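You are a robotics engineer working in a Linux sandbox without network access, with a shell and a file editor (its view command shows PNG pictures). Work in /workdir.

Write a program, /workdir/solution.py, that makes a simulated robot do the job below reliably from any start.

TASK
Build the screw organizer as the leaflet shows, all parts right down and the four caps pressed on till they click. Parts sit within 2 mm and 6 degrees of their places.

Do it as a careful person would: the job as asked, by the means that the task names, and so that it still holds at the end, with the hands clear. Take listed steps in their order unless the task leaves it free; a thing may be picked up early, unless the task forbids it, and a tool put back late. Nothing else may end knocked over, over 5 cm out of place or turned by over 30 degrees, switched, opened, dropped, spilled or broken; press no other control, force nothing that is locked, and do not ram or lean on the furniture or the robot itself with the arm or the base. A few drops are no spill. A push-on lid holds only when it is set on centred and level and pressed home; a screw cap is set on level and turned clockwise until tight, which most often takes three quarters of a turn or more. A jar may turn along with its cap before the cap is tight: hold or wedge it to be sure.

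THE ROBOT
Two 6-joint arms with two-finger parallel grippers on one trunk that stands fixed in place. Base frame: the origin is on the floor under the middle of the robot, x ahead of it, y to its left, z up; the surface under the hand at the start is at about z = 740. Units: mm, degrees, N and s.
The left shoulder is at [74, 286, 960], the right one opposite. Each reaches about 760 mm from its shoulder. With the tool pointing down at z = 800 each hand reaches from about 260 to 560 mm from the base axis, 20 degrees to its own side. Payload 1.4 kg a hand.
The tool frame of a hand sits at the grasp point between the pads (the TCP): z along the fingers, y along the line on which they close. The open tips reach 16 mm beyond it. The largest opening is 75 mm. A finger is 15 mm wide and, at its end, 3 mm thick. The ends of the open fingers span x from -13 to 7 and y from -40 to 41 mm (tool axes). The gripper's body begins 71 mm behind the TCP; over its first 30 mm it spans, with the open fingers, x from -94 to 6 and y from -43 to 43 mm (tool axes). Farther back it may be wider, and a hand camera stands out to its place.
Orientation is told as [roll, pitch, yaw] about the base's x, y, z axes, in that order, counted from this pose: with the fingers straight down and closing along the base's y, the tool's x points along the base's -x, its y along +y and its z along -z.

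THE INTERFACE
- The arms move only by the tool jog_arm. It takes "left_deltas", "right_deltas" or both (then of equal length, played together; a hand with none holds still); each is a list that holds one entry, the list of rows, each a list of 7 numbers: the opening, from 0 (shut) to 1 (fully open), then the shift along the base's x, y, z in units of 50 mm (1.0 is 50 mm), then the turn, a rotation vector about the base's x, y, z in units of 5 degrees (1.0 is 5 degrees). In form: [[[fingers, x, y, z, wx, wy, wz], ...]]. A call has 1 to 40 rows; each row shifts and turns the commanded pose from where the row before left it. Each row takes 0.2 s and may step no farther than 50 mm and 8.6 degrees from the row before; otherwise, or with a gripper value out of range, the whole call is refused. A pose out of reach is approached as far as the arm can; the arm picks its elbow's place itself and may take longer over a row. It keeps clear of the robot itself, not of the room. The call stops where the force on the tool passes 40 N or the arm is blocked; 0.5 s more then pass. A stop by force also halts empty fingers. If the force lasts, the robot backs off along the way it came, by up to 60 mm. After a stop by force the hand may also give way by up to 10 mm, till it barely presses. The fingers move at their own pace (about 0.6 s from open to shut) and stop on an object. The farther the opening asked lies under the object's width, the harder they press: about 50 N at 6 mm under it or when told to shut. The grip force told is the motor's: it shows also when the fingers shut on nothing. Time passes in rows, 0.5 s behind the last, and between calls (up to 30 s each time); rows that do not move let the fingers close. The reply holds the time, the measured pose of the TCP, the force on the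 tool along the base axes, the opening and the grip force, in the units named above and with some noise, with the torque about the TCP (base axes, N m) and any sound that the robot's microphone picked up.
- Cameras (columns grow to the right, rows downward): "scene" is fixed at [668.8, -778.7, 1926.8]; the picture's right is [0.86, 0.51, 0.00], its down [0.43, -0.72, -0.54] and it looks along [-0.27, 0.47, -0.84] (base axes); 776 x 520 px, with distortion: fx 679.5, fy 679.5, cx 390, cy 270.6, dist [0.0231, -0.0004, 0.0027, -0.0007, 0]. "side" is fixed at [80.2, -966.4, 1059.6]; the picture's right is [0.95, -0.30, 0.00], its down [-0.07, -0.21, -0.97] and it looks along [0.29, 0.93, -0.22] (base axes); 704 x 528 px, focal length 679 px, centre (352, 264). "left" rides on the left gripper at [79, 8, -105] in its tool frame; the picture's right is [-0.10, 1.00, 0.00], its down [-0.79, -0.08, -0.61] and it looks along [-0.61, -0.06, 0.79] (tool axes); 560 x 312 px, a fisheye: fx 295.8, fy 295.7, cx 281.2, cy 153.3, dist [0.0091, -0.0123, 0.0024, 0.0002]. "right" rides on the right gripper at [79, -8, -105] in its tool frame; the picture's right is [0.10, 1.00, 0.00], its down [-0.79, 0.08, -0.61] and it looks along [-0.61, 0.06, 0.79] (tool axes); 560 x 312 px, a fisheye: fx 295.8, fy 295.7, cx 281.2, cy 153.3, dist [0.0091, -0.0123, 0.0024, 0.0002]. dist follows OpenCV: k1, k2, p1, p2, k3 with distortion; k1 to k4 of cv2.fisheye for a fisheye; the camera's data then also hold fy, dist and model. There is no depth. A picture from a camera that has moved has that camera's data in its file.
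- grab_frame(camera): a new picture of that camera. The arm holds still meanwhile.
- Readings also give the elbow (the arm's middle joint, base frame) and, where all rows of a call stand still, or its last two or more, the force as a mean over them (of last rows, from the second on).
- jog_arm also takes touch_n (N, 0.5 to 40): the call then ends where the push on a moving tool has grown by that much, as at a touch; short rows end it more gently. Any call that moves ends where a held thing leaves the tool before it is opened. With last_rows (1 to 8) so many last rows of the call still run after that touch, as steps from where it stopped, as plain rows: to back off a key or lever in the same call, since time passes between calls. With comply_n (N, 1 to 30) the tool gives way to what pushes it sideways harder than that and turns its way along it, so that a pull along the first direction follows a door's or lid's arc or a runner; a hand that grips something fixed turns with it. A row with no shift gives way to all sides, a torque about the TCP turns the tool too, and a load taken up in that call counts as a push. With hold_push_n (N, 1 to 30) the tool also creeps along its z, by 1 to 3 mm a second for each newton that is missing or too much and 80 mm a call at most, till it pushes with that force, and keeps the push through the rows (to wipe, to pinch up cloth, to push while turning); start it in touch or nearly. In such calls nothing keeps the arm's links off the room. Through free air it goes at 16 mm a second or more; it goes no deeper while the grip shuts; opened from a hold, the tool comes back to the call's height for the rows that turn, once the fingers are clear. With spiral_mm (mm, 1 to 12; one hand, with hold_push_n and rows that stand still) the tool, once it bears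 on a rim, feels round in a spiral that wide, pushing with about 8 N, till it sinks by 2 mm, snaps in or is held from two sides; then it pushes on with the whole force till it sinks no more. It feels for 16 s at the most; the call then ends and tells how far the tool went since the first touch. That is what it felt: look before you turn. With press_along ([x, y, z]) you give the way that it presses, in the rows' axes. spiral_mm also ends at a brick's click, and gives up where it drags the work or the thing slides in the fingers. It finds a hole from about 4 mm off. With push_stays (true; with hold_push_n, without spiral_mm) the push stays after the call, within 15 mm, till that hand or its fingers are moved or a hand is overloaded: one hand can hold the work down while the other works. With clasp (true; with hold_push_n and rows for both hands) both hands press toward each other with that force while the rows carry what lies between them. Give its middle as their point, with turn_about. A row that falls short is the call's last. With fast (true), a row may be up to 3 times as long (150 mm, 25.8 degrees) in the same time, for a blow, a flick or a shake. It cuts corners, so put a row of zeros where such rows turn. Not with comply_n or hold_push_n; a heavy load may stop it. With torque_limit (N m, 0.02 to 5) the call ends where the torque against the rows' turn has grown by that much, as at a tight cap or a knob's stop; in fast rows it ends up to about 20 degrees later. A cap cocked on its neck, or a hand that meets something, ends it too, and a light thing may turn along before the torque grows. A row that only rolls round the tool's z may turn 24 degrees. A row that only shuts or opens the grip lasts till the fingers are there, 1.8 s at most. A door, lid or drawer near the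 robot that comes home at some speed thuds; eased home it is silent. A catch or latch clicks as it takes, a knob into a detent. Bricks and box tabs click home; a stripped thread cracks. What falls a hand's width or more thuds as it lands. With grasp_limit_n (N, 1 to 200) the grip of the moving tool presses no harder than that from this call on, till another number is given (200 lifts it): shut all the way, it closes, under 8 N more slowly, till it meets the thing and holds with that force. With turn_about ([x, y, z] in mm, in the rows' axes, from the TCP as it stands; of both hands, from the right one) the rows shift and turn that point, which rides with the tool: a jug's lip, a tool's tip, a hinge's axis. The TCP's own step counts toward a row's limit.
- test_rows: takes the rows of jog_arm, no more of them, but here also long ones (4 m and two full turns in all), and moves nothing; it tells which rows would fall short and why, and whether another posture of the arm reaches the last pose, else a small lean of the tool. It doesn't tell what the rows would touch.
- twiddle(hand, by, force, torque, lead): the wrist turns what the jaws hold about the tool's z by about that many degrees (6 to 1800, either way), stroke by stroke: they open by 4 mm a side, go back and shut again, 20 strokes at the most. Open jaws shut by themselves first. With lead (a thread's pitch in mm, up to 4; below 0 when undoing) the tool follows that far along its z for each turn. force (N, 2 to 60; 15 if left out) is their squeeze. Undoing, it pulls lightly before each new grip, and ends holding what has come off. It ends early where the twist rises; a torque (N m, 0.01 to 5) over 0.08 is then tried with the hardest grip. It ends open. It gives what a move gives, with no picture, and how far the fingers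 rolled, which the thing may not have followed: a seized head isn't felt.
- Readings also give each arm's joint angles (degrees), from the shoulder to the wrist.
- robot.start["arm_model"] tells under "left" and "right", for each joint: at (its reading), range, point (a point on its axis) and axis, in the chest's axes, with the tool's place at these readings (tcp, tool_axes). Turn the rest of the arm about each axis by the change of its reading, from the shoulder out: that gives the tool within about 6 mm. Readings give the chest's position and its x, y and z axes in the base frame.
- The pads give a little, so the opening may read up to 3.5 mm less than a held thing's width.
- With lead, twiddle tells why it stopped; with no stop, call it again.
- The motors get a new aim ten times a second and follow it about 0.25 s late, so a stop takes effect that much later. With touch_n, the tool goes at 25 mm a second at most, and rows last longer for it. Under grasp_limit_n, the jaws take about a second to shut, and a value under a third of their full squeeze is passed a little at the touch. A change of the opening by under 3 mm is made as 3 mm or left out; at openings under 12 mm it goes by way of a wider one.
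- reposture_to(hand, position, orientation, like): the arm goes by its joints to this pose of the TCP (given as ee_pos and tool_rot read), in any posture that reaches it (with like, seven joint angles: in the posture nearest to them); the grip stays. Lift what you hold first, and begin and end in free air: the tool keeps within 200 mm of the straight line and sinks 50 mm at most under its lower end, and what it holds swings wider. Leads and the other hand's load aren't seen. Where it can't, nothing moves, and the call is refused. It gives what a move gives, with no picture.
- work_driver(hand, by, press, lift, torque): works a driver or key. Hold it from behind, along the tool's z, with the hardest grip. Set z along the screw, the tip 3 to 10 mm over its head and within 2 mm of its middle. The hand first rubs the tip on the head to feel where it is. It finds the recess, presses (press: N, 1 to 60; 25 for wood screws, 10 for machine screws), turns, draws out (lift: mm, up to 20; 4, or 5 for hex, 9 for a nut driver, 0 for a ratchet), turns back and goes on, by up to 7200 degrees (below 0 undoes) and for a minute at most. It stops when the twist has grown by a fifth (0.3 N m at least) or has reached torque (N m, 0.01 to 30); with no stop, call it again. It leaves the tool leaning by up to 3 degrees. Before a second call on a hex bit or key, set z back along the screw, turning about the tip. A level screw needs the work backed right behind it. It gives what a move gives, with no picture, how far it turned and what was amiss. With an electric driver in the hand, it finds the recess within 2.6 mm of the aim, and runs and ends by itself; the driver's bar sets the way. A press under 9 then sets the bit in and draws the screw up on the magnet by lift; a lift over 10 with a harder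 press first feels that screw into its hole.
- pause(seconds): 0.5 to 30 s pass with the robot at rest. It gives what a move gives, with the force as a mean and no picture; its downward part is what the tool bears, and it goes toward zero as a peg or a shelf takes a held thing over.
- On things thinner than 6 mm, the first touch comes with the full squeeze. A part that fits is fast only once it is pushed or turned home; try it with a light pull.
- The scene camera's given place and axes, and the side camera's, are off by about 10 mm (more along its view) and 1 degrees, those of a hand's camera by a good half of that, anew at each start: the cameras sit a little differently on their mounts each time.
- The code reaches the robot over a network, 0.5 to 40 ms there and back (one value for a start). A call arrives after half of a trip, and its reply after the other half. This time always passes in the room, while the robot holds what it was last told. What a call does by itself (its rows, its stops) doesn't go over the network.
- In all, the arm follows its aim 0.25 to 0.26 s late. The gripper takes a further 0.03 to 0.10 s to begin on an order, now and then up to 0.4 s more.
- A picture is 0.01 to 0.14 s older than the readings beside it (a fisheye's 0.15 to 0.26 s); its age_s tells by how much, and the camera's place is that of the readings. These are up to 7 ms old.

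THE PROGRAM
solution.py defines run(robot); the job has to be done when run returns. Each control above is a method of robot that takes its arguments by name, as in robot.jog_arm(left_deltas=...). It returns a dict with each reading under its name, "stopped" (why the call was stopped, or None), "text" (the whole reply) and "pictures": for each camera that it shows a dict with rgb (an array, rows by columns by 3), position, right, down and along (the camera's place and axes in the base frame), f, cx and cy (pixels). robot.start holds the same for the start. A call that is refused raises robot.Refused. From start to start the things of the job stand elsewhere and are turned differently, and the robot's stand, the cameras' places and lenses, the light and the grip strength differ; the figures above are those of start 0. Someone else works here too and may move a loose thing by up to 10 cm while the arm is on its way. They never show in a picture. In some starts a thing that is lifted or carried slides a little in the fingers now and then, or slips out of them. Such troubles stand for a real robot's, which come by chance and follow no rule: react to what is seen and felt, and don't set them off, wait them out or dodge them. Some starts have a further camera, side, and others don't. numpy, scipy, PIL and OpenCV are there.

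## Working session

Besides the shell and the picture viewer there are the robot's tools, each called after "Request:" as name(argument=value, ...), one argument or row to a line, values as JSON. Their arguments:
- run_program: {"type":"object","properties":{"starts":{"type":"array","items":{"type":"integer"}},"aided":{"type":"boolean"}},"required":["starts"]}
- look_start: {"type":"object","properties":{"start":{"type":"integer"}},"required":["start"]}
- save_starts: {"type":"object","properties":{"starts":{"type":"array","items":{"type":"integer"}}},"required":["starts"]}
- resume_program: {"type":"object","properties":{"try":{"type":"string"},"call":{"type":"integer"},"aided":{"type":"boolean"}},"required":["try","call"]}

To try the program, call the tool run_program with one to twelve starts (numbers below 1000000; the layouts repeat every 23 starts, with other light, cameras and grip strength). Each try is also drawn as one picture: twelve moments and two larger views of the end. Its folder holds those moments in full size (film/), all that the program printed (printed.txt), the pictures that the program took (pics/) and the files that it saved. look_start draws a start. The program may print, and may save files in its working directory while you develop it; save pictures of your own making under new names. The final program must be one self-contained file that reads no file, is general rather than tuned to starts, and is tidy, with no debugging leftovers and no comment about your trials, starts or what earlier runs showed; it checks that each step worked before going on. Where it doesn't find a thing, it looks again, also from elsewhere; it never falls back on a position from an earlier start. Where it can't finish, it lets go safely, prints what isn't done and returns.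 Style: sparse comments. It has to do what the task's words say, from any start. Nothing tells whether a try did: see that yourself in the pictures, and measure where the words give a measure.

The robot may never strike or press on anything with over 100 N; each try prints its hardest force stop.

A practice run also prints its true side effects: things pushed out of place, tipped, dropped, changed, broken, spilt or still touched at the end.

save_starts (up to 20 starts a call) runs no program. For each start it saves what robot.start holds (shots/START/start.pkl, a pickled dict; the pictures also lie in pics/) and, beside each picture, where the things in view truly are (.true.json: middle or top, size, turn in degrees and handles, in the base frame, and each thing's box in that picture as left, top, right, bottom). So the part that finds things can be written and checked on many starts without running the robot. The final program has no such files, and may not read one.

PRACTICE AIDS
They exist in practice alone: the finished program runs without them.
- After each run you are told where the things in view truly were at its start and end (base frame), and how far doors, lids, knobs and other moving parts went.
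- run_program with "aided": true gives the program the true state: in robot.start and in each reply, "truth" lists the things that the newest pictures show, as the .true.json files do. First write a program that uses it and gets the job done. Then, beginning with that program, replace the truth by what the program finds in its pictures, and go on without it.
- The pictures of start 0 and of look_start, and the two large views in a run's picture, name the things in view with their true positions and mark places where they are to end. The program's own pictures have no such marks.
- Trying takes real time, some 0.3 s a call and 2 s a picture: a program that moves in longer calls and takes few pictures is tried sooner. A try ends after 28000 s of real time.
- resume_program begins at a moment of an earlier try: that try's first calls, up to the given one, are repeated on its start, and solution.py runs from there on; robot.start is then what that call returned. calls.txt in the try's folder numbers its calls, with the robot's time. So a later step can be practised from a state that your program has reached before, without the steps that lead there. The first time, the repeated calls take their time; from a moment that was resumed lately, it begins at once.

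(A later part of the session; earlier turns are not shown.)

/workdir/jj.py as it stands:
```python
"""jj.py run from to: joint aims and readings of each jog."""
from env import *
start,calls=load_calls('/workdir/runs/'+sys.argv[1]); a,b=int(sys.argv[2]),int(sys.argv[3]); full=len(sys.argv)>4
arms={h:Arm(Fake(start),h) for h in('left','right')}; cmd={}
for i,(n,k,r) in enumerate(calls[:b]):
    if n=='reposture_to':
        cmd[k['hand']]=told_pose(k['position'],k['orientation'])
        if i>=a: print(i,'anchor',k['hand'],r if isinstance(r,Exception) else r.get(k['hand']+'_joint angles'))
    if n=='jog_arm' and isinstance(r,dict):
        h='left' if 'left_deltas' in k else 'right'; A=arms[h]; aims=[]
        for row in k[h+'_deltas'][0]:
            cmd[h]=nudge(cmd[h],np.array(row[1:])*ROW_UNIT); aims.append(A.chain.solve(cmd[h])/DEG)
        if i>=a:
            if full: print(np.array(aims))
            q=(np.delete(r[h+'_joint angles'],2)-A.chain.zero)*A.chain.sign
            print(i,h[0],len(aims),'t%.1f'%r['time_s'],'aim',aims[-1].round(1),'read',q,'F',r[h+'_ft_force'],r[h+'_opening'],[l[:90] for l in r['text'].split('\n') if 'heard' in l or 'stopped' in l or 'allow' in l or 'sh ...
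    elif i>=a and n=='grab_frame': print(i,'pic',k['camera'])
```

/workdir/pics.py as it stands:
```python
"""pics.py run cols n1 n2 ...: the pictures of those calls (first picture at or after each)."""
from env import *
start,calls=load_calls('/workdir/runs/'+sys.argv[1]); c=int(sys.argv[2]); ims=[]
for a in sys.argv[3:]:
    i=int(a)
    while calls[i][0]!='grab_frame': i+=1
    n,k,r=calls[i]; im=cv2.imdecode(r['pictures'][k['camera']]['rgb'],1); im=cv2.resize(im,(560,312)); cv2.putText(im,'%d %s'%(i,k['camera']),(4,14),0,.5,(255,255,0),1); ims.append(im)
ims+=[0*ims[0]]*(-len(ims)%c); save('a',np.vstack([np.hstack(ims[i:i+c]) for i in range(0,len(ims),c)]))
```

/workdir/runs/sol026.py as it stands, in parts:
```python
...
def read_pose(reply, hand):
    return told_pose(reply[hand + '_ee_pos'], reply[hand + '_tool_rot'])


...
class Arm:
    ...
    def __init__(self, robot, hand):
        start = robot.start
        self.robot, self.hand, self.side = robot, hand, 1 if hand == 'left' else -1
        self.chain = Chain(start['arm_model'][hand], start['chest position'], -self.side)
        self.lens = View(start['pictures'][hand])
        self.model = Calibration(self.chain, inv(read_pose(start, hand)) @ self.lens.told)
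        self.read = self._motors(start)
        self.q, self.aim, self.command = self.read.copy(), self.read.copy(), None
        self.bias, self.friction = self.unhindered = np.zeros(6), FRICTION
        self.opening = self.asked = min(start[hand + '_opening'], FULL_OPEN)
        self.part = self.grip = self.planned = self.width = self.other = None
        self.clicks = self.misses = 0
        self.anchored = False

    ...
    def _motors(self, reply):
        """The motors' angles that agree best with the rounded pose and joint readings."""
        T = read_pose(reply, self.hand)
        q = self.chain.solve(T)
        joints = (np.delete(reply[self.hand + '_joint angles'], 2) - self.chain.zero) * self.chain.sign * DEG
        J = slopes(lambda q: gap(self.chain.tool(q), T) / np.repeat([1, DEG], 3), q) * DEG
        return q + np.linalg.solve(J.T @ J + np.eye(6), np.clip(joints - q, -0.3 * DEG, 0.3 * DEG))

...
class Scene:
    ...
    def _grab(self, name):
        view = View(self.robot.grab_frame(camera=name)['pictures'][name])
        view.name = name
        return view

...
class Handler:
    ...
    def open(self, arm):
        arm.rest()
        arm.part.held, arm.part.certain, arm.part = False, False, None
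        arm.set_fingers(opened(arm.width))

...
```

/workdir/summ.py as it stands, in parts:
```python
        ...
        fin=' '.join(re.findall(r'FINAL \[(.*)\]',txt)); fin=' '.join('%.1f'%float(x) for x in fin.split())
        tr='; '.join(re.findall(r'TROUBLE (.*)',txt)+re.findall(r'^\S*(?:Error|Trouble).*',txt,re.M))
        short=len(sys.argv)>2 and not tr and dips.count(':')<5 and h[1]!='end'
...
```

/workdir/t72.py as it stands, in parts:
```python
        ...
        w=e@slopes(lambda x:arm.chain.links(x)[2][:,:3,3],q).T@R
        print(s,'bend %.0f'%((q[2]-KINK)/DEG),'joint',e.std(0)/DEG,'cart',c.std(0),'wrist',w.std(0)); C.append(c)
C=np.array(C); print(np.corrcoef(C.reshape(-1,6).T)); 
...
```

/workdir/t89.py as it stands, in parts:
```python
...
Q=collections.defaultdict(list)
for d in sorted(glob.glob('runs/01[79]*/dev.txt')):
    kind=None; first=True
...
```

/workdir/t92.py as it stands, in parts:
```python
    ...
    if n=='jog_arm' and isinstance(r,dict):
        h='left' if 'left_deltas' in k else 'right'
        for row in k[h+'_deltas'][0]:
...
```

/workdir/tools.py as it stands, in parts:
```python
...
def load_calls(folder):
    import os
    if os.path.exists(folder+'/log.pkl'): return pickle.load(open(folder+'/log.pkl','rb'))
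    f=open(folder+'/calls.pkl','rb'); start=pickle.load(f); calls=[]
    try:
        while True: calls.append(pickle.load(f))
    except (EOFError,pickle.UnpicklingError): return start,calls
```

```bash
cd /workdir && cat src/h_plan.py
```

```text
# ---------------------------------------------------------------- choosing grasps

NEVER = 1000.0
SPREAD, TIP, HOLDER_OPENING = 16, 16, 52
HANDOVER_COST, EARLY, RACK_LEAN = 7, 42, 8
FAR_X, HAUL, STRIDE, SLID_LIMIT = 520, 36, 24, 45
HAUL_WAY = unit(X - 0.7 * Z)

Hold = collections.namedtuple('Hold', 'arm G width')
Start = collections.namedtuple('Start', 'arm G widths cost poses onward')


def opened(width, lean=0):
    return np.minimum(width + SPREAD + 1.6 * abs(lean), FULL_OPEN)


def leaned(kind, T, degrees):
    """A part's pose as the pads may set it askew: a standing panel leans over its lower edge, a lying post swings round."""
    if kind is POST:
        return nudge(T, np.r_[0, 0, 0, degrees * DEG * Z])
    foot = shift(Z, kind.solid.low[2] * np.sign(T[2, 2]))
    return T @ foot @ turn(X, degrees) @ inv(foot)


def hand_costs(arm, tools, widths, openings, room, lift):
    """What it costs an arm to come to each tool pose from above, to shut on a width and to leave by a lift.

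    Where that can't be done, the cost is NEVER and the more the farther it is from possible.
    """
    cost = np.full(len(tools), 2 * NEVER)
    i = np.flatnonzero((abs(tools[:, 2, 1]) < 0.42) & (tools[:, 2, 2] < 0.05) & (tools[:, 2, 3] > 5))
    if not len(i):
        return cost
    q, raised = arm.model.rough(tools[i]), arm.model.rough(shift(Z, lift) @ tools[i], LEAST_BEND)
    free = np.minimum(arm.chain.room(q), arm.chain.room(raised))
    usable = np.flatnonzero((free > 2) & (abs(q - raised).max(1) < 60 * DEG))
    for k in batches(usable, 150):
        T = tools[i[k]]
        fingers, hand, limbs = arm.points(q[k], openings[i[k]])
        fingers = np.concatenate([fingers, move(T, finger_points(widths[i[k]]))], 1)
        tight, loose = room.above(fingers, 2), room.above(fingers, 5)
        body = np.min([room.above(hand, 5), room.above(limbs, 18) - 10, room.ahead(hand)], 0)
        drawn_in = norm(arm.model.tool(raised[k])[:, :3, 3] - lift * Z - T[:, :3, 3])
        stretch = (np.maximum(45 - (q[k, 2] - KINK) / DEG, 0) / 13) ** 2 + 0.3 * np.maximum(drawn_in - 2, 0)
        price = (8 / free[k] + stretch + 1.5 * np.exp(-np.maximum(tight, 0) / 2) + 0.6 * np.exp(-np.maximum(loose, 0) / 3)
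                 + 2 * np.exp(-np.maximum(body, 0) / 5) + np.exp(-np.maximum(room.above(hand, 18), 0) / 10)
                 + 0.8 * (1 + T[:, 2, 2]) + 12 * T[:, 2, 1] ** 2)
        lack = np.maximum(0.5 - tight, 3 - body)
        cost[i[k]] = np.where(lack < 0, price, NEVER + lack)
    return cost


class Reach:
    """What each grasp costs one arm with the part at T, or in whichever stance suits that grasp best.

    A stance is a height and a lean, for parts that the arm does not get to otherwise.
    """

    def __init__(self, arm, kind, T, room, top, stances, G, widths):
        costs, poses, least, widths = [], [], 2 * NEVER, np.tile(widths, len(kind.twins))
        for height, lean in stances:
            extra = 0.5 * abs(lean) + 2.5 * max(abs(lean) - RACK_LEAN, 0) * (kind is not POST) + 3 * (height > 0)
            poses.append(leaned(kind, shift(Z, height) @ T, lean) @ kind.twins)
            costs.append(np.full((len(kind.twins), len(G)), 2 * NEVER))
            if extra < least - 0.5:
                costs[-1].flat = extra + hand_costs(arm, products(poses[-1], G), widths, opened(widths, lean), room, top - height)
                least = min(least, costs[-1].min() + 1)
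        best = np.concatenate(costs).argmin(0)
        self.cost, self.poses = np.concatenate(costs).min(0), np.concatenate(poses)[best]
        self.stances, self.twins = np.array(stances)[best // len(kind.twins)], kind.twins[best % len(kind.twins)]


def leans(height, *degrees):
    return [(height, s * d) for d in degrees for s in SIGNS[not d:]]


def hand_points(width, step):
    """Points on a hand whose fingers are anywhere between holding a width and letting it go."""
    return np.vstack([FINGER[s].skin(step) + s * w / 2 * Y for s in SIGNS for w in (width, opened(width))]
                     + [PALM.skin(3 * step)])


def room_for_both(A, a_widths, B, b_widths):
    """Millimetres between two hands that hold one part by the grasps A and B, as either comes and goes."""
    gaps, offsets = np.full(len(A), 12.0), inv(A) @ B
    for a, b in set(zip(a_widths, b_widths)):
        tree, i = cKDTree(hand_points(a, 2.5)), np.flatnonzero((a_widths == a) & (b_widths == b))
        for step, own, other in [(16, 0, 0), (5, 0, 0)] + [(7, *pair) for d in (12, 28) for pair in ((0, d), (d, 0))]:
            i, points = i[gaps[i] > 2], hand_points(b, step)
            for k in batches(i, 100):
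                moved = move(shift(Z, own) @ offsets[k] @ shift(Z, -other), points)
                gaps[k] = np.minimum(gaps[k], tree.query(moved, distance_upper_bound=12)[0].min(1))
    return gaps


class Planner:
    """Which part goes to which site, by which hands and grasps."""

    def __init__(self, scene, mover):
        self.scene, self.mover = scene, mover

    @staticmethod
    def pick(arm, part, room, *grasps):
        stances = leans(0, 0)
        if part.kind.stock and abs(part.T[2, 2]) > 0.8:
            stances += leans(0, 2, 4, 6, RACK_LEAN, 11, 14)
        elif part.kind is POST and abs(part.T[2, 2]) < 0.3:
            stances += leans(0, 8, 16, 24, 32, 40)
        return Reach(arm, part.kind, part.T, room, 20, stances, *(grasps or part.kind.grasps[:2]))

    def picks(self, part, room):
        return {arm: self.pick(arm, part, room) for arm in self.scene.arms}

    def enrich(self, part):
        """Breeds new grasps from the best of the usual ones, for a part that those hardly get to."""
        kind, room = part.kind, self.mover.room(part)
        if kind.stock and abs(part.T[2, 2]) > 0.95 or cheapest(self.picks(part, room)) < 2.5:
            return
        for arm in self.scene.arms:
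            G, widths, weak = kind.grasps
            cost = self.pick(arm, part, room, G, widths).cost + weak
            for step in (8, 6, 5, 4, 3, 2, 1.5, 1):
                k = np.argsort(cost)[:30]
                if cost[k[0]] > 1.5 * NEVER:
                    break
                noise = RANDOM.normal(size=(16 * len(k), 3)) * np.repeat([0] + [step] * 15, len(k))[:, None]
                k = np.tile(k, 16)
                G, widths, weak = brood = kind.graded(G[k] @ pose(noise * [1, 0, 1], noise * Y * DEG), widths[k])
                cost = self.pick(arm, part, room, G, widths).cost + weak
                k = RANDOM.permutation(np.flatnonzero(cost < min(cost.min() + 2, NEVER)))[:20]
                kind.grasps = [np.concatenate([old, new[k]]) for old, new in zip(kind.grasps, brood)]

    @staticmethod
    def place(arm, kind, site, room, *grasps):
        stances = leans(0, 0, 2, 4)[:3 if kind is LONG_DIVIDER else 5 if kind.stock else 1]
        if kind in WALLS and on_base(site):
            stances += leans(EARLY, 0, 3, 5, 7, 9)
        return Reach(arm, kind, site, room, kind.rims_at(site)[0] + 8, stances, *(grasps or kind.grasps[:2]))

    def places(self, kind, site, room):
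        return {arm: self.place(arm, kind, site, room) for arm in self.scene.arms}

    @staticmethod
    def _estimate(kind, picks, places):
        weak = kind.grasps[2]
        direct = min((picks[arm].cost + places[arm].cost + weak).min() for arm in picks)
        relayed = min((picks[a].cost + weak).min() + (places[b].cost + weak).min() + HANDOVER_COST * (1 + (a is b))
                      for a in picks for b in places)
        return min(direct, relayed, 100.0)

    def jobs(self, kind, parts, sites):
        """Pairs of part and site, the one to do first at the front."""
        now, bare = [self.picks(part, self.mover.room(part)) for part in parts], self.mover.room(*parts)
        later = [picks if cheapest(picks) < 6 else self.picks(part, bare) for part, picks in zip(parts, now)]
        places = [self.places(kind, site, bare) for site in sites]
        cost, waiting = (np.array([[self._estimate(kind, a, b) for b in places] for a in picks]) for picks in (later, now))
        cost, blocked, guessed = cost + 0.2 * RANDOM.random(cost.shape), waiting - cost, cost > HANDOVER_COST
        while True:
            pairs = list(zip(*linear_sum_assignment(cost)))
            unsure = [pair for pair in pairs if guessed[pair]]
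            if not unsure or cost.size == 1:
                break
            for i, j in unsure:
                cost[i, j], guessed[i, j] = min(self._best_way(kind, starts_of(kind, later[i], places[j]), places[j])[0], 100), False
        pairs.sort(key=lambda p: blocked[p] + 3 * parts[p[0]].fails - 15 * on_base(parts[p[0]].T) - np.sign(sites[p[1]][0, 3]))
        note('costs', kind.name, cost.round(1).tolist(), np.array(pairs).tolist())
        return [(parts[i], sites[j]) for i, j in pairs]

    def holds(self, part, site):
        """The holds by which a part gets to a site, one after the other, with its pose for the first."""
        kind, room = part.kind, self.mover.room(part)
        places = self.places(kind, site, room)
        if part.held:
            arm, = (arm for arm in self.scene.arms if arm.part is part)
            grasp = inv(squared(arm.grip, arm.planned))[None], np.array([arm.width])
            starts = [Start(arm, *grasp, np.zeros(1), part.T[None],
                            self.place(arm, kind, site, room, *grasp).cost - 5 + 8 * arm.misses)]
        else:
            starts = starts_of(kind, self.picks(part, room), places, 0.5 * part.fails)
        cost, holds, T = self._best_way(kind, starts, places)
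        if cost > NEVER / 2:
            raise Trouble(f'no grasp takes the {kind.name} to its place')
        note('holds', kind.name, '%.1f' % cost, [(h.arm.hand, h.G[:3, 3].round().tolist(), h.G[:3, 2].round(2).tolist()) for h in holds])
        return holds, T

    def _best_way(self, kind, starts, places):
        options = []
        for start in starts:
            k = np.argmin(start.cost + start.onward)
            options.append((start.cost[k] + start.onward[k], [Hold(start.arm, start.G[k], start.widths[k])], start.poses[k]))
        for count, start in itertools.product((2, 3, 4), starts):
            arms = ([start.arm, start.arm.other] * 2)[:count]
            least = start.cost.min() + (places[arms[-1]].cost + kind.grasps[2]).min() + HANDOVER_COST * (count - 1)
            if least < min(min(option[0] for option in options), NEVER / 2):
                options += self._relay(kind, arms, start, places[arms[-1]].cost)
        return min(options, key=lambda option: option[0])

    def _relay(self, kind, arms, start, end_costs, n=2500):
        """A chain of holds by the given arms, grown from random grasps one hand-over at a time."""
        def draw(costs):
            odds = np.exp(-(costs - costs.min()) / 1.5)
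            return RANDOM.choice(len(costs), n, p=odds / odds.sum())

        G, widths, weak = kind.grasps
        chain, cost, poses = [(start.G, start.widths)], start.cost, start.poses
        for prices in [weak] * (len(arms) - 2) + [weak + end_costs]:
            i, k = draw(cost), draw(prices)
            chain, poses = [(grasps[i], sizes[i]) for grasps, sizes in chain], poses[i]
            chain.append((kind.twins[RANDOM.integers(len(kind.twins), size=n)] @ G[k], widths[k]))
            gaps = room_for_both(*chain[-2], *chain[-1])
            cost = cost[i] + prices[k] + HANDOVER_COST + np.where(gaps > 3, 8 / gaps.clip(1), NEVER)
        for i in np.argsort(cost)[:40]:
            holds = [Hold(arm, grasps[i], sizes[i]) for arm, (grasps, sizes) in zip(arms, chain)]
            if cost[i] < NEVER and all(self.meetings(kind, *pair, 1) for pair in zip(holds, holds[1:])):
                return [(cost[i], holds, poses[i])]
        return []

    def meetings(self, kind, giver, taker, count, n=4000):
        """Poses in the air in which one hand can pass a part to the other, the best first."""
        spots = move(inv(self.scene.kit), RANDOM.uniform((300, -130, 870), (500, 130, 1080), (n, 3)))
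        T = pose(spots, Rotation.from_quat(RANDOM.normal(size=(n, 4))).as_rotvec())
        ends = [(hold, back) for back in (0, BACK_OFF) for hold in (giver, taker)]
        for hold, back in ends:
            T = T[hold.arm.chain.room(hold.arm.model.rough(T @ hold.G @ shift(Z, -back))) > 5]
            if not len(T):
                return []
        q = [hold.arm.model.rough(T @ hold.G @ shift(Z, -back)) for hold, back in ends]
        free = np.min([hold.arm.chain.room(angles) for (hold, _), angles in zip(ends, q)], 0)
        cost = 15 / free + T[:, 2, 3] / 150 + sum((T @ hold.G @ hold.arm.model.mount())[:, 2, 2] for hold in (giver, taker))
        found, room = [], self.mover.room()
        for k in np.argsort(cost)[:40]:
            clouds = [hold.arm.points(angles[k], opened(hold.width)) for (hold, _), angles in zip(ends, q)]
            points = np.vstack([np.vstack(cloud) for cloud in clouds] + [move(T[k], kind.solid.skin(8))])
            if (room.above(points, 18) > 20 and room.ahead(np.vstack([c[1] for c in clouds])) > 5
                    and min(distance(clouds[a][2][None], np.vstack(clouds[1 - a]))[0] for a in (0, 1)) > LIMBS_APART
                    and distance(clouds[0][1][None], clouds[1][1])[0] > 20):
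                found.append(T[k])
                if len(found) == count:
                    break
        return found

    def poke(self, part, spot, depth):
        """An arm and a tool pose that set the shut fingertips on a spot on top of a part, which may sink by a depth."""
        ways = unit(grid(*[np.linspace(-0.9, 0.9, 13)] * 2, [-1]))
        tools = products(frame(Y, ways, spot - (TIP - 1) * ways), turn(Z, np.arange(0, 360, 30)))
        across = abs(tools[:, :3, 1] @ part.T[:3, 1]) * bool(part.kind.stock)
        options, shut = [], np.zeros(len(tools))
        for arm in self.scene.arms:
            cost = hand_costs(arm, shift(Z, -depth) @ tools, shut, shut, self.mover.room(part), depth + 20)
            cost += 2 * across + 6 * (1 + tools[:, 2, 2])
            options.append((cost.min(), arm, tools[cost.argmin()]))
        cost, arm, tool = min(options, key=lambda option: option[0])
        if cost > NEVER / 2:
            raise Trouble(f'no finger gets to the top of the {part.kind.name}')
        return arm, tool

    def resting_place(self, arm, n=1500):
        """A tool pose that sets the part in the hand onto a free, low spot."""
        part, room, widths = arm.part, self.mover.room(), np.full(n, arm.width)
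        T = turn(Z, RANDOM.uniform(0, 360, n)) @ levelled(part.T, 90)
        T[:, :2, 3] = RANDOM.uniform((-180, -400), (150, 400), (n, 2))
        T[:, 2, 3] -= room.above(move(T, part.solid.skin(8)), 18)
        tools = T @ inv(arm.grip)
        return tools[np.argmin(hand_costs(arm, tools, widths, opened(widths), room, 20) + T[:, 2, 3] / 2)]

    def stray_cap(self, hauling):
        """A cap that lies in the way of hauling the kit, or is within easy reach now, but not once the organizer stands."""
        built = KIT + [Body(kind.solid, site) for kind in ORDER for site in kind.sites]
        for cap in self.scene.loose:
            if cap.kind is CAP and cap.fails < 3 and apart(cap.T, np.array(CAP.stores))[0].min() > 8:
                later = cheapest(self.picks(cap, self.mover.room_of(built)))
                in_the_way = hauling and on_table(cap) and -140 - HAUL < move(self.scene.slid, cap.T[:3, 3])[0] < 0
                if (later > 6 or in_the_way) and cheapest(self.picks(cap, self.mover.room(cap))) < (20 if in_the_way else min(later - 2, 20)):
                    return cap

    def free_store(self, part):
        """The hole or rack slot that is best to put a part in for later."""
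        kind, room, skin = part.kind, self.mover.room(part), part.solid.skin(4)
        upper = skin[skin[:, 2] > kind.solid.low[2] + kind.rims_at(kind.stores[0])[0] - 0.1]
        return min(kind.stores, key=lambda store: cheapest(self.places(kind, store, room))
                   - NEVER * min(room.above(move(store, upper), 2) + 1, 0))

    def haul_grip(self, side, mm):
        """An arm and a tool pose to slide the mat along x by a holder or a rail on one side of the base, or None.

        The wrist bears the less, the farther out the grip is and the more nearly the force goes along the fingers.
        """
        bars = [body.solid.centre[1] for body in KIT if side * body.solid.centre[1] > 150]
        flip, x, y, tilt = grid(SIGNS, np.arange(-90, 81, 10), bars, np.arange(30, 61, 5)).T
        tools = frame(np.outer(flip, Y), turn(Y, -tilt)[:, :3, :3] @ -Z, np.outer(x, X) + np.outer(y, Y))
        tools[:, 2, 3] = MAT_Z + 2.5 - lowest(FINGER[1], tools)
        strain = norm(np.cross(tools[:, :3, :3] @ (TCP_IN_WRIST + WRIST * Z), HAUL_WAY)) / 20 - abs(y) / 60
        ends = (tools, self.mover.room()), (shift(X, 1.3 * mm) @ tools, self.mover.room_of(list(filter(on_table, self.scene.loose))))
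        widths = np.full(len(tools), HOLDER_OPENING)
        options = [(cost, arm, tool) for arm in self.scene.arms for cost, tool in
                   zip(strain + np.max([hand_costs(arm, T, widths, widths, room, 30) for T, room in ends], 0), tools)]
        cost, arm, tool = min(options, key=lambda option: option[0])
        note('  haul grip', cost, arm.hand, tool[:3, 3], tool[:3, 2], arm.model.rough(tool) / DEG)
        return (arm, tool) if cost < 15 else None


def starts_of(kind, picks, places, chance=0):
    """The grasps by which each arm may pick a part, with their costs and those of going on to its site."""
    G, widths, weak = kind.grasps
    return [Start(arm, G, widths, reach.cost + weak + chance * RANDOM.random(len(G)), reach.poses, places[arm].cost)
            for arm, reach in picks.items()]


def cheapest(reaches):
    return min(reach.cost.min() for reach in reaches.values())
```

```bash
cd /workdir && python jj.py 026_start158 575 660 | grep -v pic | cut -c1-220; python pics.py 026_start158 2 601 602 605 606 608 609
```

```text
575 l 2 t848.2 aim [-28.8  25.5 133.8 -43.1  55.   64.9] read [-28.8  25.7 133.8 -42.8  54.8  65. ] F [1.4, -0.7, -1.3] 22.1 ["left joints allow a turn about the tool's z of: [50.0, -190.0]"]
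576 l 10 t850.7 aim [-21.2  18.4 138.5 -35.5  61.8  71. ] read [-21.2  18.8 138.5 -35.2  61.7  71.2] F [0.9, 0.4, -0.1] 22.1 ["left joints allow a turn about the tool's z of: [40.0, -190.0]"]
578 r 39 t860.5 aim [ -0.8  60.3  34.   84.3 -18.4  88.8] read [ -0.8  60.6  34.2  84.4 -17.9  88.5] F [1.7, 0.1, -0.3] 5.0 ["right joints allow a turn about the tool's z of: [20.0, -10.0]"]
579 l 17 t865.4 aim [-59.3  53.8  88.6 -35.4 -23.2 111.4] read [-59.3  53.9  89.  -35.9 -23.1 111.3] F [-0.7, 3.4, -0.4] 0.0 ["left joints allow a turn about the tool's z of: [0.0, -230.0]"]
582 r 12 t868.7 aim [ -0.   66.1  29.3  82.4 -16.5  89.4] read [ -0.1  66.7  28.5  82.7 -16.3  89.3] F [-3.1, 0.2, -1.1] 5.0 ["right joints allow a turn about the tool's z of: [20.0, 0.0]"]
583 r 2 t869.7 aim [ -0.1  66.5  28.7  82.9 -16.8  89.4] read [ -0.1  66.4  29.2  82.8 -16.4  89.4] F [0.7, -1.3, -0.2] 5.0 ["right joints allow a turn about the tool's z of: [20.0, 0.0]"]
584 r 2 t870.8 aim [ -0.1  66.5  29.1  82.7 -16.9  89.6] read [ -0.2  65.9  31.3  82.  -16.6  89.6] F [-1.6, -0.6, -1.6] 5.0 ["right joints allow a turn about the tool's z of: [20.0, -10.0]"]
587 r 2 t872.2 aim [ -0.1  65.3  31.2  82.3 -16.3  89.1] read [ -0.1  65.5  32.4  81.9 -16.1  89.2] F [-0.2, 0.0, -0.8] 5.0 ["right joints allow a turn about the tool's z of: [20.0, -10.0]"]
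588 r 2 t873.1 aim [ -0.1  64.9  32.2  81.6 -16.3  89. ] read [ -0.2  65.4  32.4  81.7 -16.1  89.1] F [0.1, 0.5, -1.0] 5.0 ["right joints allow a turn about the tool's z of: [20.0, -10.0]"]
589 r 2 t874.0 aim [ -0.1  64.8  32.3  81.7 -16.3  89. ] read [ -0.2  65.2  32.7  81.5 -16.1  89. ] F [0.6, -0.3, -0.8] 5.0 ["right joints allow a turn about the tool's z of: [20.0, -10.0]"]
592 r 2 t875.3 aim [ -0.1  64.5  32.7  82.1 -15.8  89. ] read [ -0.2  64.5  34.1  81.4 -15.6  89. ] F [6.7, -1.0, -0.1] 5.0 ["right joints allow a turn about the tool's z of: [20.0, -10.0]"]
593 r 2 t876.5 aim [ -0.6  63.9  34.   81.2 -15.8  88.6] read [ -0.6  64.3  34.6  81.1 -15.6  88.5] F [6.1, 0.0, -0.4] 5.0 ["right joints allow a turn about the tool's z of: [20.0, -10.0]"]
594 r 2 t877.4 aim [ -0.6  63.7  34.5  80.9 -15.8  88.5] read [ -0.5  64.2  34.3  81.  -15.6  88.5] F [3.5, 0.2, -0.7] 5.0 ["right joints allow a turn about the tool's z of: [20.0, -10.0]"]
597 r 2 t878.6 aim [ -0.5  63.9  34.2  81.4 -16.8  88.5] read [ -0.6  64.8  33.1  82.  -16.6  88.5] F [-1.0, -0.7, -0.7] 5.0 ["right joints allow a turn about the tool's z of: [20.0, -10.0]"]
598 r 2 t879.6 aim [ -0.6  64.5  33.   82.1 -16.8  88.5] read [ -0.6  64.5  33.6  82.1 -16.6  88.5] F [1.5, 1.0, -0.1] 5.0 ["right joints allow a turn about the tool's z of: [20.0, -10.0]"]
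599 r 2 t880.5 aim [ -0.6  64.3  33.5  81.8 -16.5  88.3] read [ -0.6  64.2  34.2  81.4 -16.3  88.4] F [2.6, 0.3, -0.2] 5.0 ["right joints allow a turn about the tool's z of: [20.0, -10.0]"]
600 r 2 t881.4 aim [ -0.5  63.9  34.2  81.4 -16.4  88.2] read [ -0.6  64.1  34.4  81.3 -16.2  88.3] F [2.4, 0.1, -0.2] 5.0 ["right joints allow a turn about the tool's z of: [20.0, -10.0]"]
603 r 7 t883.7 aim [ -0.5  66.9  34.4  81.3 -16.4  88.2] read [ -0.5  64.9  33.9  81.7 -16.2  88.3] F [-3.8, -0.1, 3.3] 5.0 ["right joints allow a turn about the tool's z of: [20.0, -10.0]"]
606 r 7 t886.0 aim [ -0.5  67.6  33.8  81.8 -16.4  88.3] read [ -0.5  65.4  33.1  82.1 -16.2  88.3] F [-6.4, -0.5, 4.0] 5.0 ["right joints allow a turn about the tool's z of: [20.0, -10.0]"]
609 r 8 t888.4 aim [ -0.5  64.4  33.   82.1 -16.4  88.3] read [ -0.6  64.5  33.7  81.7 -16.2  88.3] F [6.7, -0.4, 0.9] 5.0 ["right joints allow a turn about the tool's z of: [20.0, -10.0]"]
610 r 2 t889.4 aim [ -0.6  64.2  33.6  81.7 -16.9  88. ] read [ -0.6  64.5  33.7  81.8 -16.6  88.1] F [5.7, 0.3, 0.7] 5.0 ["right joints allow a turn about the tool's z of: [20.0, -10.0]"]
613 r 2 t890.8 aim [ -0.6  64.3  33.6  81.8 -16.3  88.1] read [ -0.6  64.8  33.5  82.  -16.2  88.1] F [3.7, -0.4, -0.8] 5.0 ["right joints allow a turn about the tool's z of: [20.0, -10.0]"]
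614 r 2 t891.7 aim [ -0.9  64.5  33.3  82.1 -16.9  87.9] read [ -1.   64.7  33.7  81.9 -16.6  87.9] F [3.8, -0.7, -0.6] 5.0 ["right joints allow a turn about the tool's z of: [30.0, -10.0]"]
615 r 2 t892.6 aim [ -0.9  64.4  33.7  81.7 -17.2  87.9] read [ -1.   64.7  33.6  81.6 -16.7  88. ] F [1.6, 0.3, -0.7] 5.0 ["right joints allow a turn about the tool's z of: [30.0, -10.0]"]
616 r 2 t893.6 aim [ -0.3  64.5  33.5  81.6 -17.   88.7] read [ -0.4  64.8  33.4  81.7 -16.7  88.6] F [1.8, 0.9, -0.1] 5.0 ["right joints allow a turn about the tool's z of: [20.0, -10.0]"]
617 r 2 t894.5 aim [ -0.4  64.5  33.3  81.9 -17.   88.6] read [ -0.4  65.4  32.3  82.6 -16.7  88.6] F [-0.7, 0.3, -0.6] 5.0 ["right joints allow a turn about the tool's z of: [20.0, -10.0]"]
620 r 2 t895.9 aim [ -0.9  65.   32.3  82.5 -17.   87.8] read [ -1.   65.2  32.7  82.4 -16.7  87.6] F [-0.4, -0.4, -0.5] 5.0 ["right joints allow a turn about the tool's z of: [30.0, -10.0]"]
623 r 2 t897.1 aim [ -0.9  64.9  32.6  82.3 -17.8  88. ] read [ -1.   65.8  31.4  83.  -17.5  88. ] F [-2.3, -1.2, -0.3] 5.0 ["right joints allow a turn about the tool's z of: [20.0, -10.0]"]
624 r 2 t898.1 aim [ -0.9  65.8  31.3  83.2 -17.9  88. ] read [ -0.9  66.1  31.3  83.1 -17.7  88. ] F [-3.4, -0.8, -1.2] 5.0 ["right joints allow a turn about the tool's z of: [20.0, 0.0]"]
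625 r 2 t899.0 aim [ -0.9  65.8  31.2  83.4 -18.   88. ] read [ -0.9  65.8  31.4  83.4 -17.7  88. ] F [-0.1, -1.1, -0.6] 5.0 ["right joints allow a turn about the tool's z of: [20.0, 0.0]"]
626 r 2 t900.0 aim [ -0.9  65.5  31.3  83.4 -17.5  87.7] read [ -1.   65.9  31.1  83.5 -17.3  87.6] F [0.3, 0.2, -0.6] 5.0 ["right joints allow a turn about the tool's z of: [30.0, 0.0]"]
627 r 2 t900.9 aim [ -0.9  65.9  31.   83.6 -17.6  87.6] read [ -1.   66.7  29.9  84.2 -17.3  87.6] F [-0.6, -0.3, 0.9] 5.0 ["right joints allow a turn about the tool's z of: [30.0, 0.0]"]
630 r 2 t902.2 aim [ -1.   66.4  29.7  84.2 -18.1  87.3] read [ -1.1  66.8  29.6  84.3 -17.8  87.3] F [-0.6, 1.4, -0.9] 5.0 ["right joints allow a turn about the tool's z of: [30.0, 0.0]"]
633 r 7 t904.4 aim [ -1.   69.   29.8  84.2 -18.1  87.3] read [ -1.   67.   29.8  84.3 -17.8  87.3] F [-4.7, 0.1, 2.7] 5.0 ["right joints allow a turn about the tool's z of: [30.0, 0.0]"]
636 r 7 t906.6 aim [ -1.   69.5  29.8  84.2 -18.   87.3] read [ -1.   67.3  29.3  84.5 -17.8  87.3] F [-5.1, 0.0, 3.0] 5.0 ["right joints allow a turn about the tool's z of: [30.0, 0.0]"]
639 r 8 t909.1 aim [ -0.9  66.4  29.2  84.5 -18.1  87.4] read [ -1.   67.8  27.9  85.6 -17.8  87.3] F [-5.6, 0.3, -2.1] 5.0 ["right joints allow a turn about the tool's z of: [30.0, 0.0]"]
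640 r 2 t910.2 aim [ -1.   67.5  27.8  84.7 -17.5  87.3] read [ -1.   67.4  27.8  84.6 -17.1  87.3] F [0.5, 0.6, 0.5] 5.0 ["right joints allow a turn about the tool's z of: [30.0, 0.0]"]
641 r 2 t911.1 aim [ -0.9  67.5  27.7  84.6 -17.9  88.2] read [ -1.   68.3  27.7  85.3 -17.5  88.2] F [-5.0, -0.5, -1.9] 5.0 ["right joints allow a turn about the tool's z of: [20.0, 0.0]"]
642 r 2 t912.1 aim [ -0.9  67.3  27.7  84.8 -17.9  87.7] read [ -1.   67.4  28.7  84.3 -17.5  87.7] F [1.5, 0.2, 0.1] 5.0 ["right joints allow a turn about the tool's z of: [30.0, 0.0]"]
643 r 2 t913.1 aim [ -1.   67.   28.7  84.4 -17.5  87.5] read [ -1.   67.   29.   83.9 -17.2  87.4] F [2.1, -0.1, -0.3] 5.0 ["right joints allow a turn about the tool's z of: [30.0, 0.0]"]
644 r 2 t914.0 aim [ -0.9  66.7  28.8  84.1 -17.9  88.1] read [ -0.9  66.6  30.6  83.4 -17.6  88.1] F [0.5, 0.2, -1.4] 5.0 ["right joints allow a turn about the tool's z of: [20.0, 0.0]"]
647 r 2 t915.3 aim [ -0.9  66.1  30.6  83.7 -17.9  88.1] read [ -0.9  66.3  31.2  83.5 -17.6  88.1] F [-0.6, 0.3, -0.6] 5.0 ["right joints allow a turn about the tool's z of: [20.0, -10.0]"]
648 r 2 t916.2 aim [ -0.9  65.6  31.2  83.6 -17.4  87.4] read [ -0.9  65.3  33.1  82.5 -17.1  87.5] F [3.9, -0.3, -0.5] 5.0 ["right joints allow a turn about the tool's z of: [30.0, 0.0]"]
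649 r 2 t917.1 aim [ -0.8  65.   33.   82.2 -17.4  87.5] read [ -0.9  65.5  32.6  82.5 -17.1  87.5] F [2.5, -0.5, -0.2] 5.0 ["right joints allow a turn about the tool's z of: [30.0, -10.0]"]
650 r 2 t918.1 aim [ -0.8  65.2  32.6  82.3 -17.4  87.9] read [ -0.9  65.2  33.2  81.9 -17.1  87.9] F [3.8, -0.2, 0.2] 5.0 ["right joints allow a turn about the tool's z of: [20.0, -10.0]"]
651 r 2 t919.0 aim [ -0.8  64.9  33.1  82.  -17.8  88.1] read [ -0.9  65.4  32.9  82.1 -17.6  88. ] F [3.7, -0.7, -0.5] 5.0 ["right joints allow a turn about the tool's z of: [20.0, -10.0]"]
654 r 2 t920.3 aim [ -0.7  64.8  32.8  82.2 -17.9  88.4] read [ -0.8  65.2  33.2  82.  -17.6  88.4] F [3.1, 0.5, -0.1] 5.0 ["right joints allow a turn about the tool's z of: [20.0, -10.0]"]
655 r 2 t921.2 aim [ -0.7  64.9  33.1  82.1 -17.9  88. ] read [ -0.7  65.5  32.6  82.3 -17.6  88. ] F [1.1, 0.1, -0.2] 5.0 ["right joints allow a turn about the tool's z of: [20.0, -10.0]"]
656 r 2 t922.1 aim [ -0.7  65.2  32.5  82.6 -17.5  88. ] read [ -0.7  65.6  32.4  82.5 -17.3  88. ] F [1.2, -1.0, -0.4] 5.0 ["right joints allow a turn about the tool's z of: [20.0, -10.0]"]
659 r 2 t923.4 aim [ -1.2  65.3  32.3  82.3 -17.6  87.7] read [ -1.3  65.8  32.   82.5 -17.3  87.6] F [0.9, -0.2, -1.4] 5.0 ["right joints allow a turn about the tool's z of: [30.0, -10.0]"]
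```

View /workdir/v/a.png

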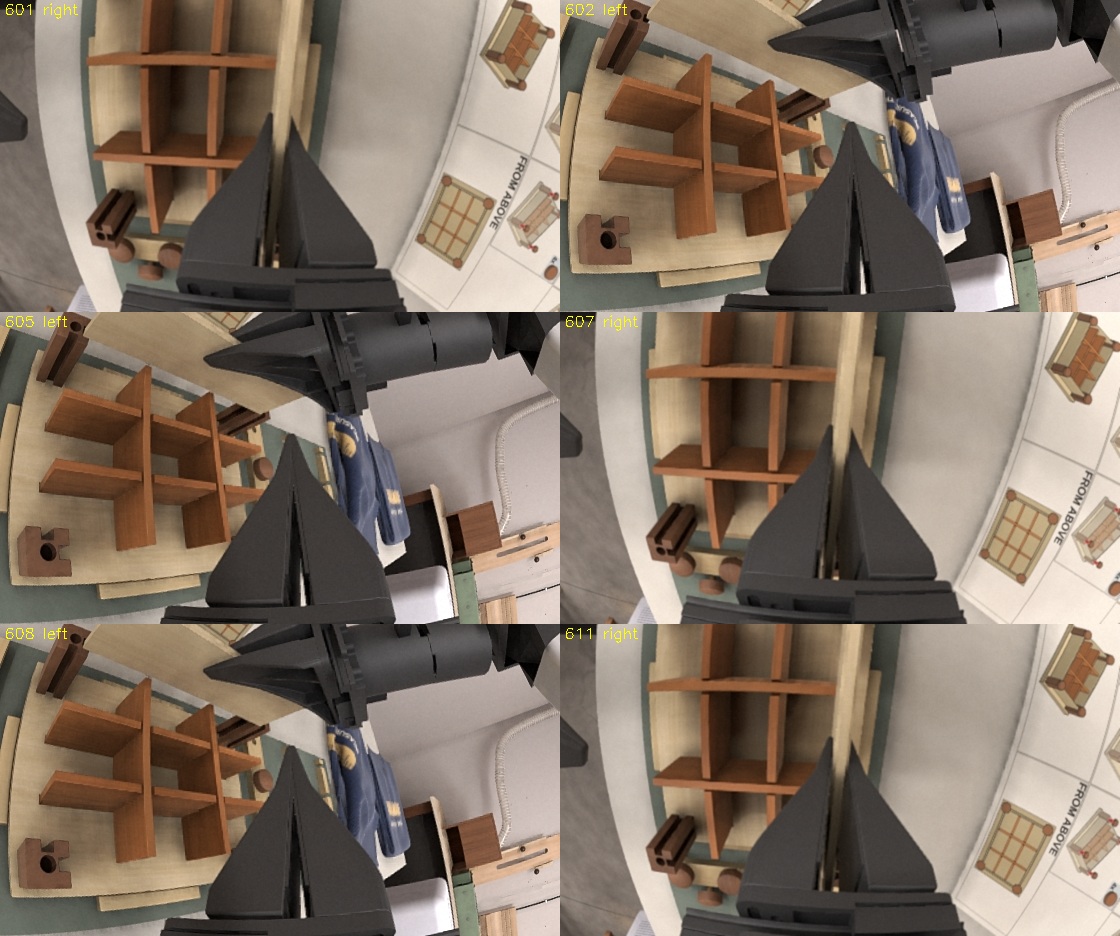

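```bash
cd /workdir && cat > t100.py <<'E'
"""per insertion: elbow bend at the dips, number of dips, across offsets"""
from env import *
import re,glob
for d in sorted(glob.glob('/workdir/runs/%s*'%sys.argv[1])):
    start,calls=load_calls(d)
    L=open(d+'/dev.txt').read().split('\n'); steps=[]
    for l in L:
        if l.startswith('==='): steps.append([l])
        elif steps: steps[-1].append(l)
    marks=[int(s[0].split()[4]) for s in steps]+[len(calls)]
    for st,a,b in zip(steps,marks,marks[1:]):
        txt='\n'.join(st); dips=re.findall(r'DIP (\D+)(\d) \d felt \S+ seen (\S+) \[(.*?)\]',txt)
        if not dips or dips[0][0].strip() not in sys.argv[2].split(','): continue
        bends=[]
        for i in range(a,b-1):
            n,k,r=calls[i]
            if n=='jog_arm' and isinstance(r,dict):
                h='left' if 'left_deltas' in k else 'right'
                if len(k[h+'_deltas'][0])==7 and 3<r[h+'_opening']<32 and calls[i+1][0]=='grab_frame': bends.append((h[0],r[h+'_joint angles'][3]-13.76,r[h+'_ee_pos'],r[h+'_tool_rot']))
        hold=re.findall(r"^holds \D+[-\d.]+ (.*)",txt,re.M)
        tr='; '.join(re.findall(r'TROUBLE (.*)',txt))
        print(d[-8:],a,dips[0][0],bends and (bends[0][0],'bend %.0f'%bends[0][1],'x%.0f'%bends[0][2][0]),hold[-1][9:-2].replace('.0','') if hold else '','T%d'%txt.count('  trim'),' '.join('%s:%s/%.1f'%(r,s,float(o.split()[1])) for _,r,s,o in dips)[:110],tr[14:50])
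E
python t100.py 026 'long wall' | cut -c1-260
```

```text
start139 407 long wall  ('l', 'bend 55', 'x522')  [-16, -0, 24], [0.61, 0, -0.79] T24 0:7.3/0.1 1:1.6/2.1 1:1.6/2.1 
start139 498 long wall  ('l', 'bend 68', 'x426')  [-1, -0, -19], [-0.38, 0, 0.93] T8 0:0.8/0.8 0:1.2/0.6 0:3.9/-0.2 1:5.1/0.4 
start142 405 long wall  ('l', 'bend 55', 'x522')  [16, -0, -27], [-0.62, 0, 0.79] T19 0:5.1/0.4 1:0.9/1.8 1:0.4/2.0 1:0.0/0.2 1:5.0/-0.3 
start142 488 long wall  ('l', 'bend 68', 'x424')  [-1, -0, 20], [0.38, 0, -0.93] T6 0:2.9/-0.3 1:6.1/0.3 
start144 497 long wall  ('l', 'bend 39', 'x509')  [15, -0, -24], [-0.61, 0, 0.79] T30 0:1.3/1.8 0:1.4/1.8 0:2.1/0.9 0:7.1/0.8 1:4.7/-0.3 
start144 595 long wall  ('l', 'bend 62', 'x370')  [0, -0, -21], [-0.38, 0, 0.92] T21 0:1.9/0.9 0:1.9/1.1 0:2.0/1.3 0:1.7/1.5 0:1.8/1.1 0:1.8/1.0 0:5.9/0.6 1:6.7/-0.1 
start145 651 long wall  ('r', 'bend 24', 'x572') , [11, 0, -27], [0.31, -0, 0.95] T74 0:6.7/0.5 1:0.2/-0.5 1:1.4/2.4 1:1.3/2.8 1:0.6/2.9 1:1.2/2.5 1:0.8/2.5 1:0.4/1.4 1:-0.0/1.4 1:-1.3/-1.7 1:6.0/ 
start145 860 long wall  ('r', 'bend 77', 'x435') , [63, -0, -26], [-0.6, 0, 0.8] T13 0:5.8/0.5 1:5.8/-0.1 
start148 473 long wall  ('l', 'bend 38', 'x583') , [10, 0, 27], [0.27, -0, -0.96] T13 0:6.4/0.4 1:0.8/0.6 1:1.5/0.9 jams between the posts
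start148 546 long wall  ('r', 'bend 28', 'x573') , [14, 0, 31], [0.24, -0, -0.97] T24 0:3.9/0.1 1:1.8/1.2 1:1.8/1.1 jams between the posts
start148 624 long wall  ('l', 'bend 40', 'x572')  [-83, 0, -21], [0.99, -0, 0.13] T19 0:3.8/0.2 1:10.3/-0.9 
start148 696 long wall  ('r', 'bend 33', 'x541') , [65, -0, -25], [-0.58, 0, 0.81] T29 0:5.8/0.4 1:-1.1/0.2 1:-2.0/0.1 1:-0.9/-0.1 1:-1.6/0.2 1:-1.1/-0.4 1:-1.9/-0.5 1:4.4/-0.2 
start151 375 long wall  ('l', 'bend 44', 'x512')  [15, -0, -26], [-0.61, 0, 0.8] T15 0:3.9/0.7 1:4.9/0.2 
start151 452 long wall  ('l', 'bend 66', 'x371')  [0, -0, -21], [-0.26, 0, 0.97] T10 0:2.6/0.4 1:6.2/0.1 
start153 503 long wall  ('l', 'bend 28', 'x561')  [15, -0, -25], [-0.6, 0, 0.8] T40 0:1.4/2.0 0:1.5/2.3 0:1.3/1.5 0:2.4/1.6 1:0.9/1.1 1:1.4/1.2 jams on its way down
start153 682 long wall  ('r', 'bend 42', 'x571') , [42, -0, -24], [-0.92, 0, 0.4] T20 0:0.6/-0.3 0:6.8/1.2 1:5.3/-0.3 
start153 792 long wall  ('l', 'bend 69', 'x426')  [-0, -0, 22], [0.37, 0, -0.93] T11 0:6.2/1.4 1:5.4/-0.2 
start154 452 long wall  ('l', 'bend 30', 'x566')  [-16, -0, 25], [0.6, 0, -0.8] T7 0:6.2/1.4 has slid in the hand
start154 487 long wall  ('l', 'bend 36', 'x564')  [15, -0, 24], [-0.69, 0, -0.73] T8 0:4.3/0.7 1:1.1/0.9 1:8.9/0.0 
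start154 535 long wall  ('l', 'bend 74', 'x422')  [1, -0, -21], [-0.37, 0, 0.93] T5 0:4.4/0.2 1:3.5/-0.0 
start155 410 long wall  ('l', 'bend 45', 'x462')  [0, -0, -22], [-0.38, 0, 0.93] T11 0:2.6/0.4 1:5.9/-0.2 
start155 472 long wall  ('l', 'bend 71', 'x317')  [0, -0, -22], [-0.12, 0, 0.99] T4 0:4.7/0.9 1:9.6/0.1 
start157 413 long wall  ('l', 'bend 34', 'x558')  [15, -0, -25], [-0.6, 0, 0.8] T8 0:6.0/-0.1 1:0.3/0.3 1:1.0/0.3 1:2.5/-0.1 
start157 479 long wall  ('l', 'bend 71', 'x422')  [-0, -0, 21], [0.38, 0, -0.92] T7 0:3.9/-0.1 1:4.3/0.1 
start158 553 long wall  ('r', 'bend 20', 'x568') , [-12, -0, -21], [-0.26, 0, 0.97] T75 0:0.5/8.9 0:0.5/9.0 0:-0.3/9.6 0:-0.7/9.8 0:0.1/5.9 0:-0.7/7.1 0:-0.0/5.4 0:0.0/5.5 0:0.1/5.8 0:0.4/5.7 0:0.2/ does not go in
start158 755 long wall  ('r', 'bend 30', 'x572') , [5, -0, 16], [0.28, 0, -0.96] T143 0:4.4/-0.5 1:-3.9/-0.6 1:-4.1/-0.5 1:-3.7/0.0 1:-4.0/0.8 1:-2.4/-0.5 1:-1.7/0.0 1:-3.5/-1.3 1:-2.2/-0.8 1:-3.9 does not go in
start158 1037 long wall  ('l', 'bend 29', 'x582')  [-92, 0, -20], [0.98, -0, 0.17] T69 0:6.3/0.1 1:-4.5/-1.1 1:-4.1/-0.8 1:-4.7/-0.8 1:-4.9/0.6 1:0.4/0.0 1:0.5/0.2 1:-1.8/-0.1 1:-1.5/1.9 1:-0.6/1.6 is held up
start158 1242 long wall  ('l', 'bend 26', 'x582')  [85, -0, 23], [-0.99, 0, -0.17] T47 0:3.0/0.1 1:-3.5/-0.1 1:-3.6/1.4 is held up
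start158 1408 long wall  ('r', 'bend 32', 'x569') , [25, 0, 29], [0.3, -0, -0.95] T38 0:6.3/3.0 1:0.2/0.4 1:-0.3/0.6 1:0.2/0.2 1:-0.3/0.5 1:0.3/0.5 1:-0.5/0.3 1:0.8/0.5 1:0.4/1.6 1:1.3/0.3 1:0.9/0 does not go in
start158 1539 long wall  ('r', 'bend 29', 'x573') , [19, 0, 23], [0.28, -0, -0.96] T20 0:7.1/0.6 1:0.6/0.5 1:2.3/0.8 jams between the posts
start158 1616 long wall  ('r', 'bend 19', 'x568') , [13, 0, 22], [0.27, -0, -0.96] T44 0:0.4/8.6 0:0.2/8.8 0:1.3/8.0 0:0.4/8.1 has slid in the hand
start158 1727 long wall  ('l', 'bend 30', 'x582')  [91, 0, 22], [-0.99, -0, -0.15] T18 0:8.3/-0.4 1:10.8/-1.6 
start160 559 long wall  ('r', 'bend 34', 'x572') , [64, -0, -20], [-0.59, 0, 0.81] T34 0:8.6/-0.2 1:-0.1/0.1 1:0.2/0.1 1:6.5/0.3 has slid in the hand
start160 685 long wall  ('r', 'bend 24', 'x572') , [-63, 0, 23], [0.32, 0, -0.95] T13 0:10.4/-0.2 has a neighbour out of place
start160 724 long wall  ('r', 'bend 27', 'x573') , [-63, 0, 23], [0.33, 0, -0.94] T45 0:4.0/0.3 1:1.2/1.6 1:1.2/1.6 is held up
start160 823 long wall  ('l', 'bend 50', 'x575')  [43, 0, 22], [-0.97, -0, -0.25] T8 0:6.3/0.6 1:7.8/-0.7 
start160 883 long wall  ('l', 'bend 35', 'x436')  [3, -0, -28], [-0.49, 0, 0.87] T17 0:1.3/0.8 0:7.9/0.3 1:6.6/0.7 
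```

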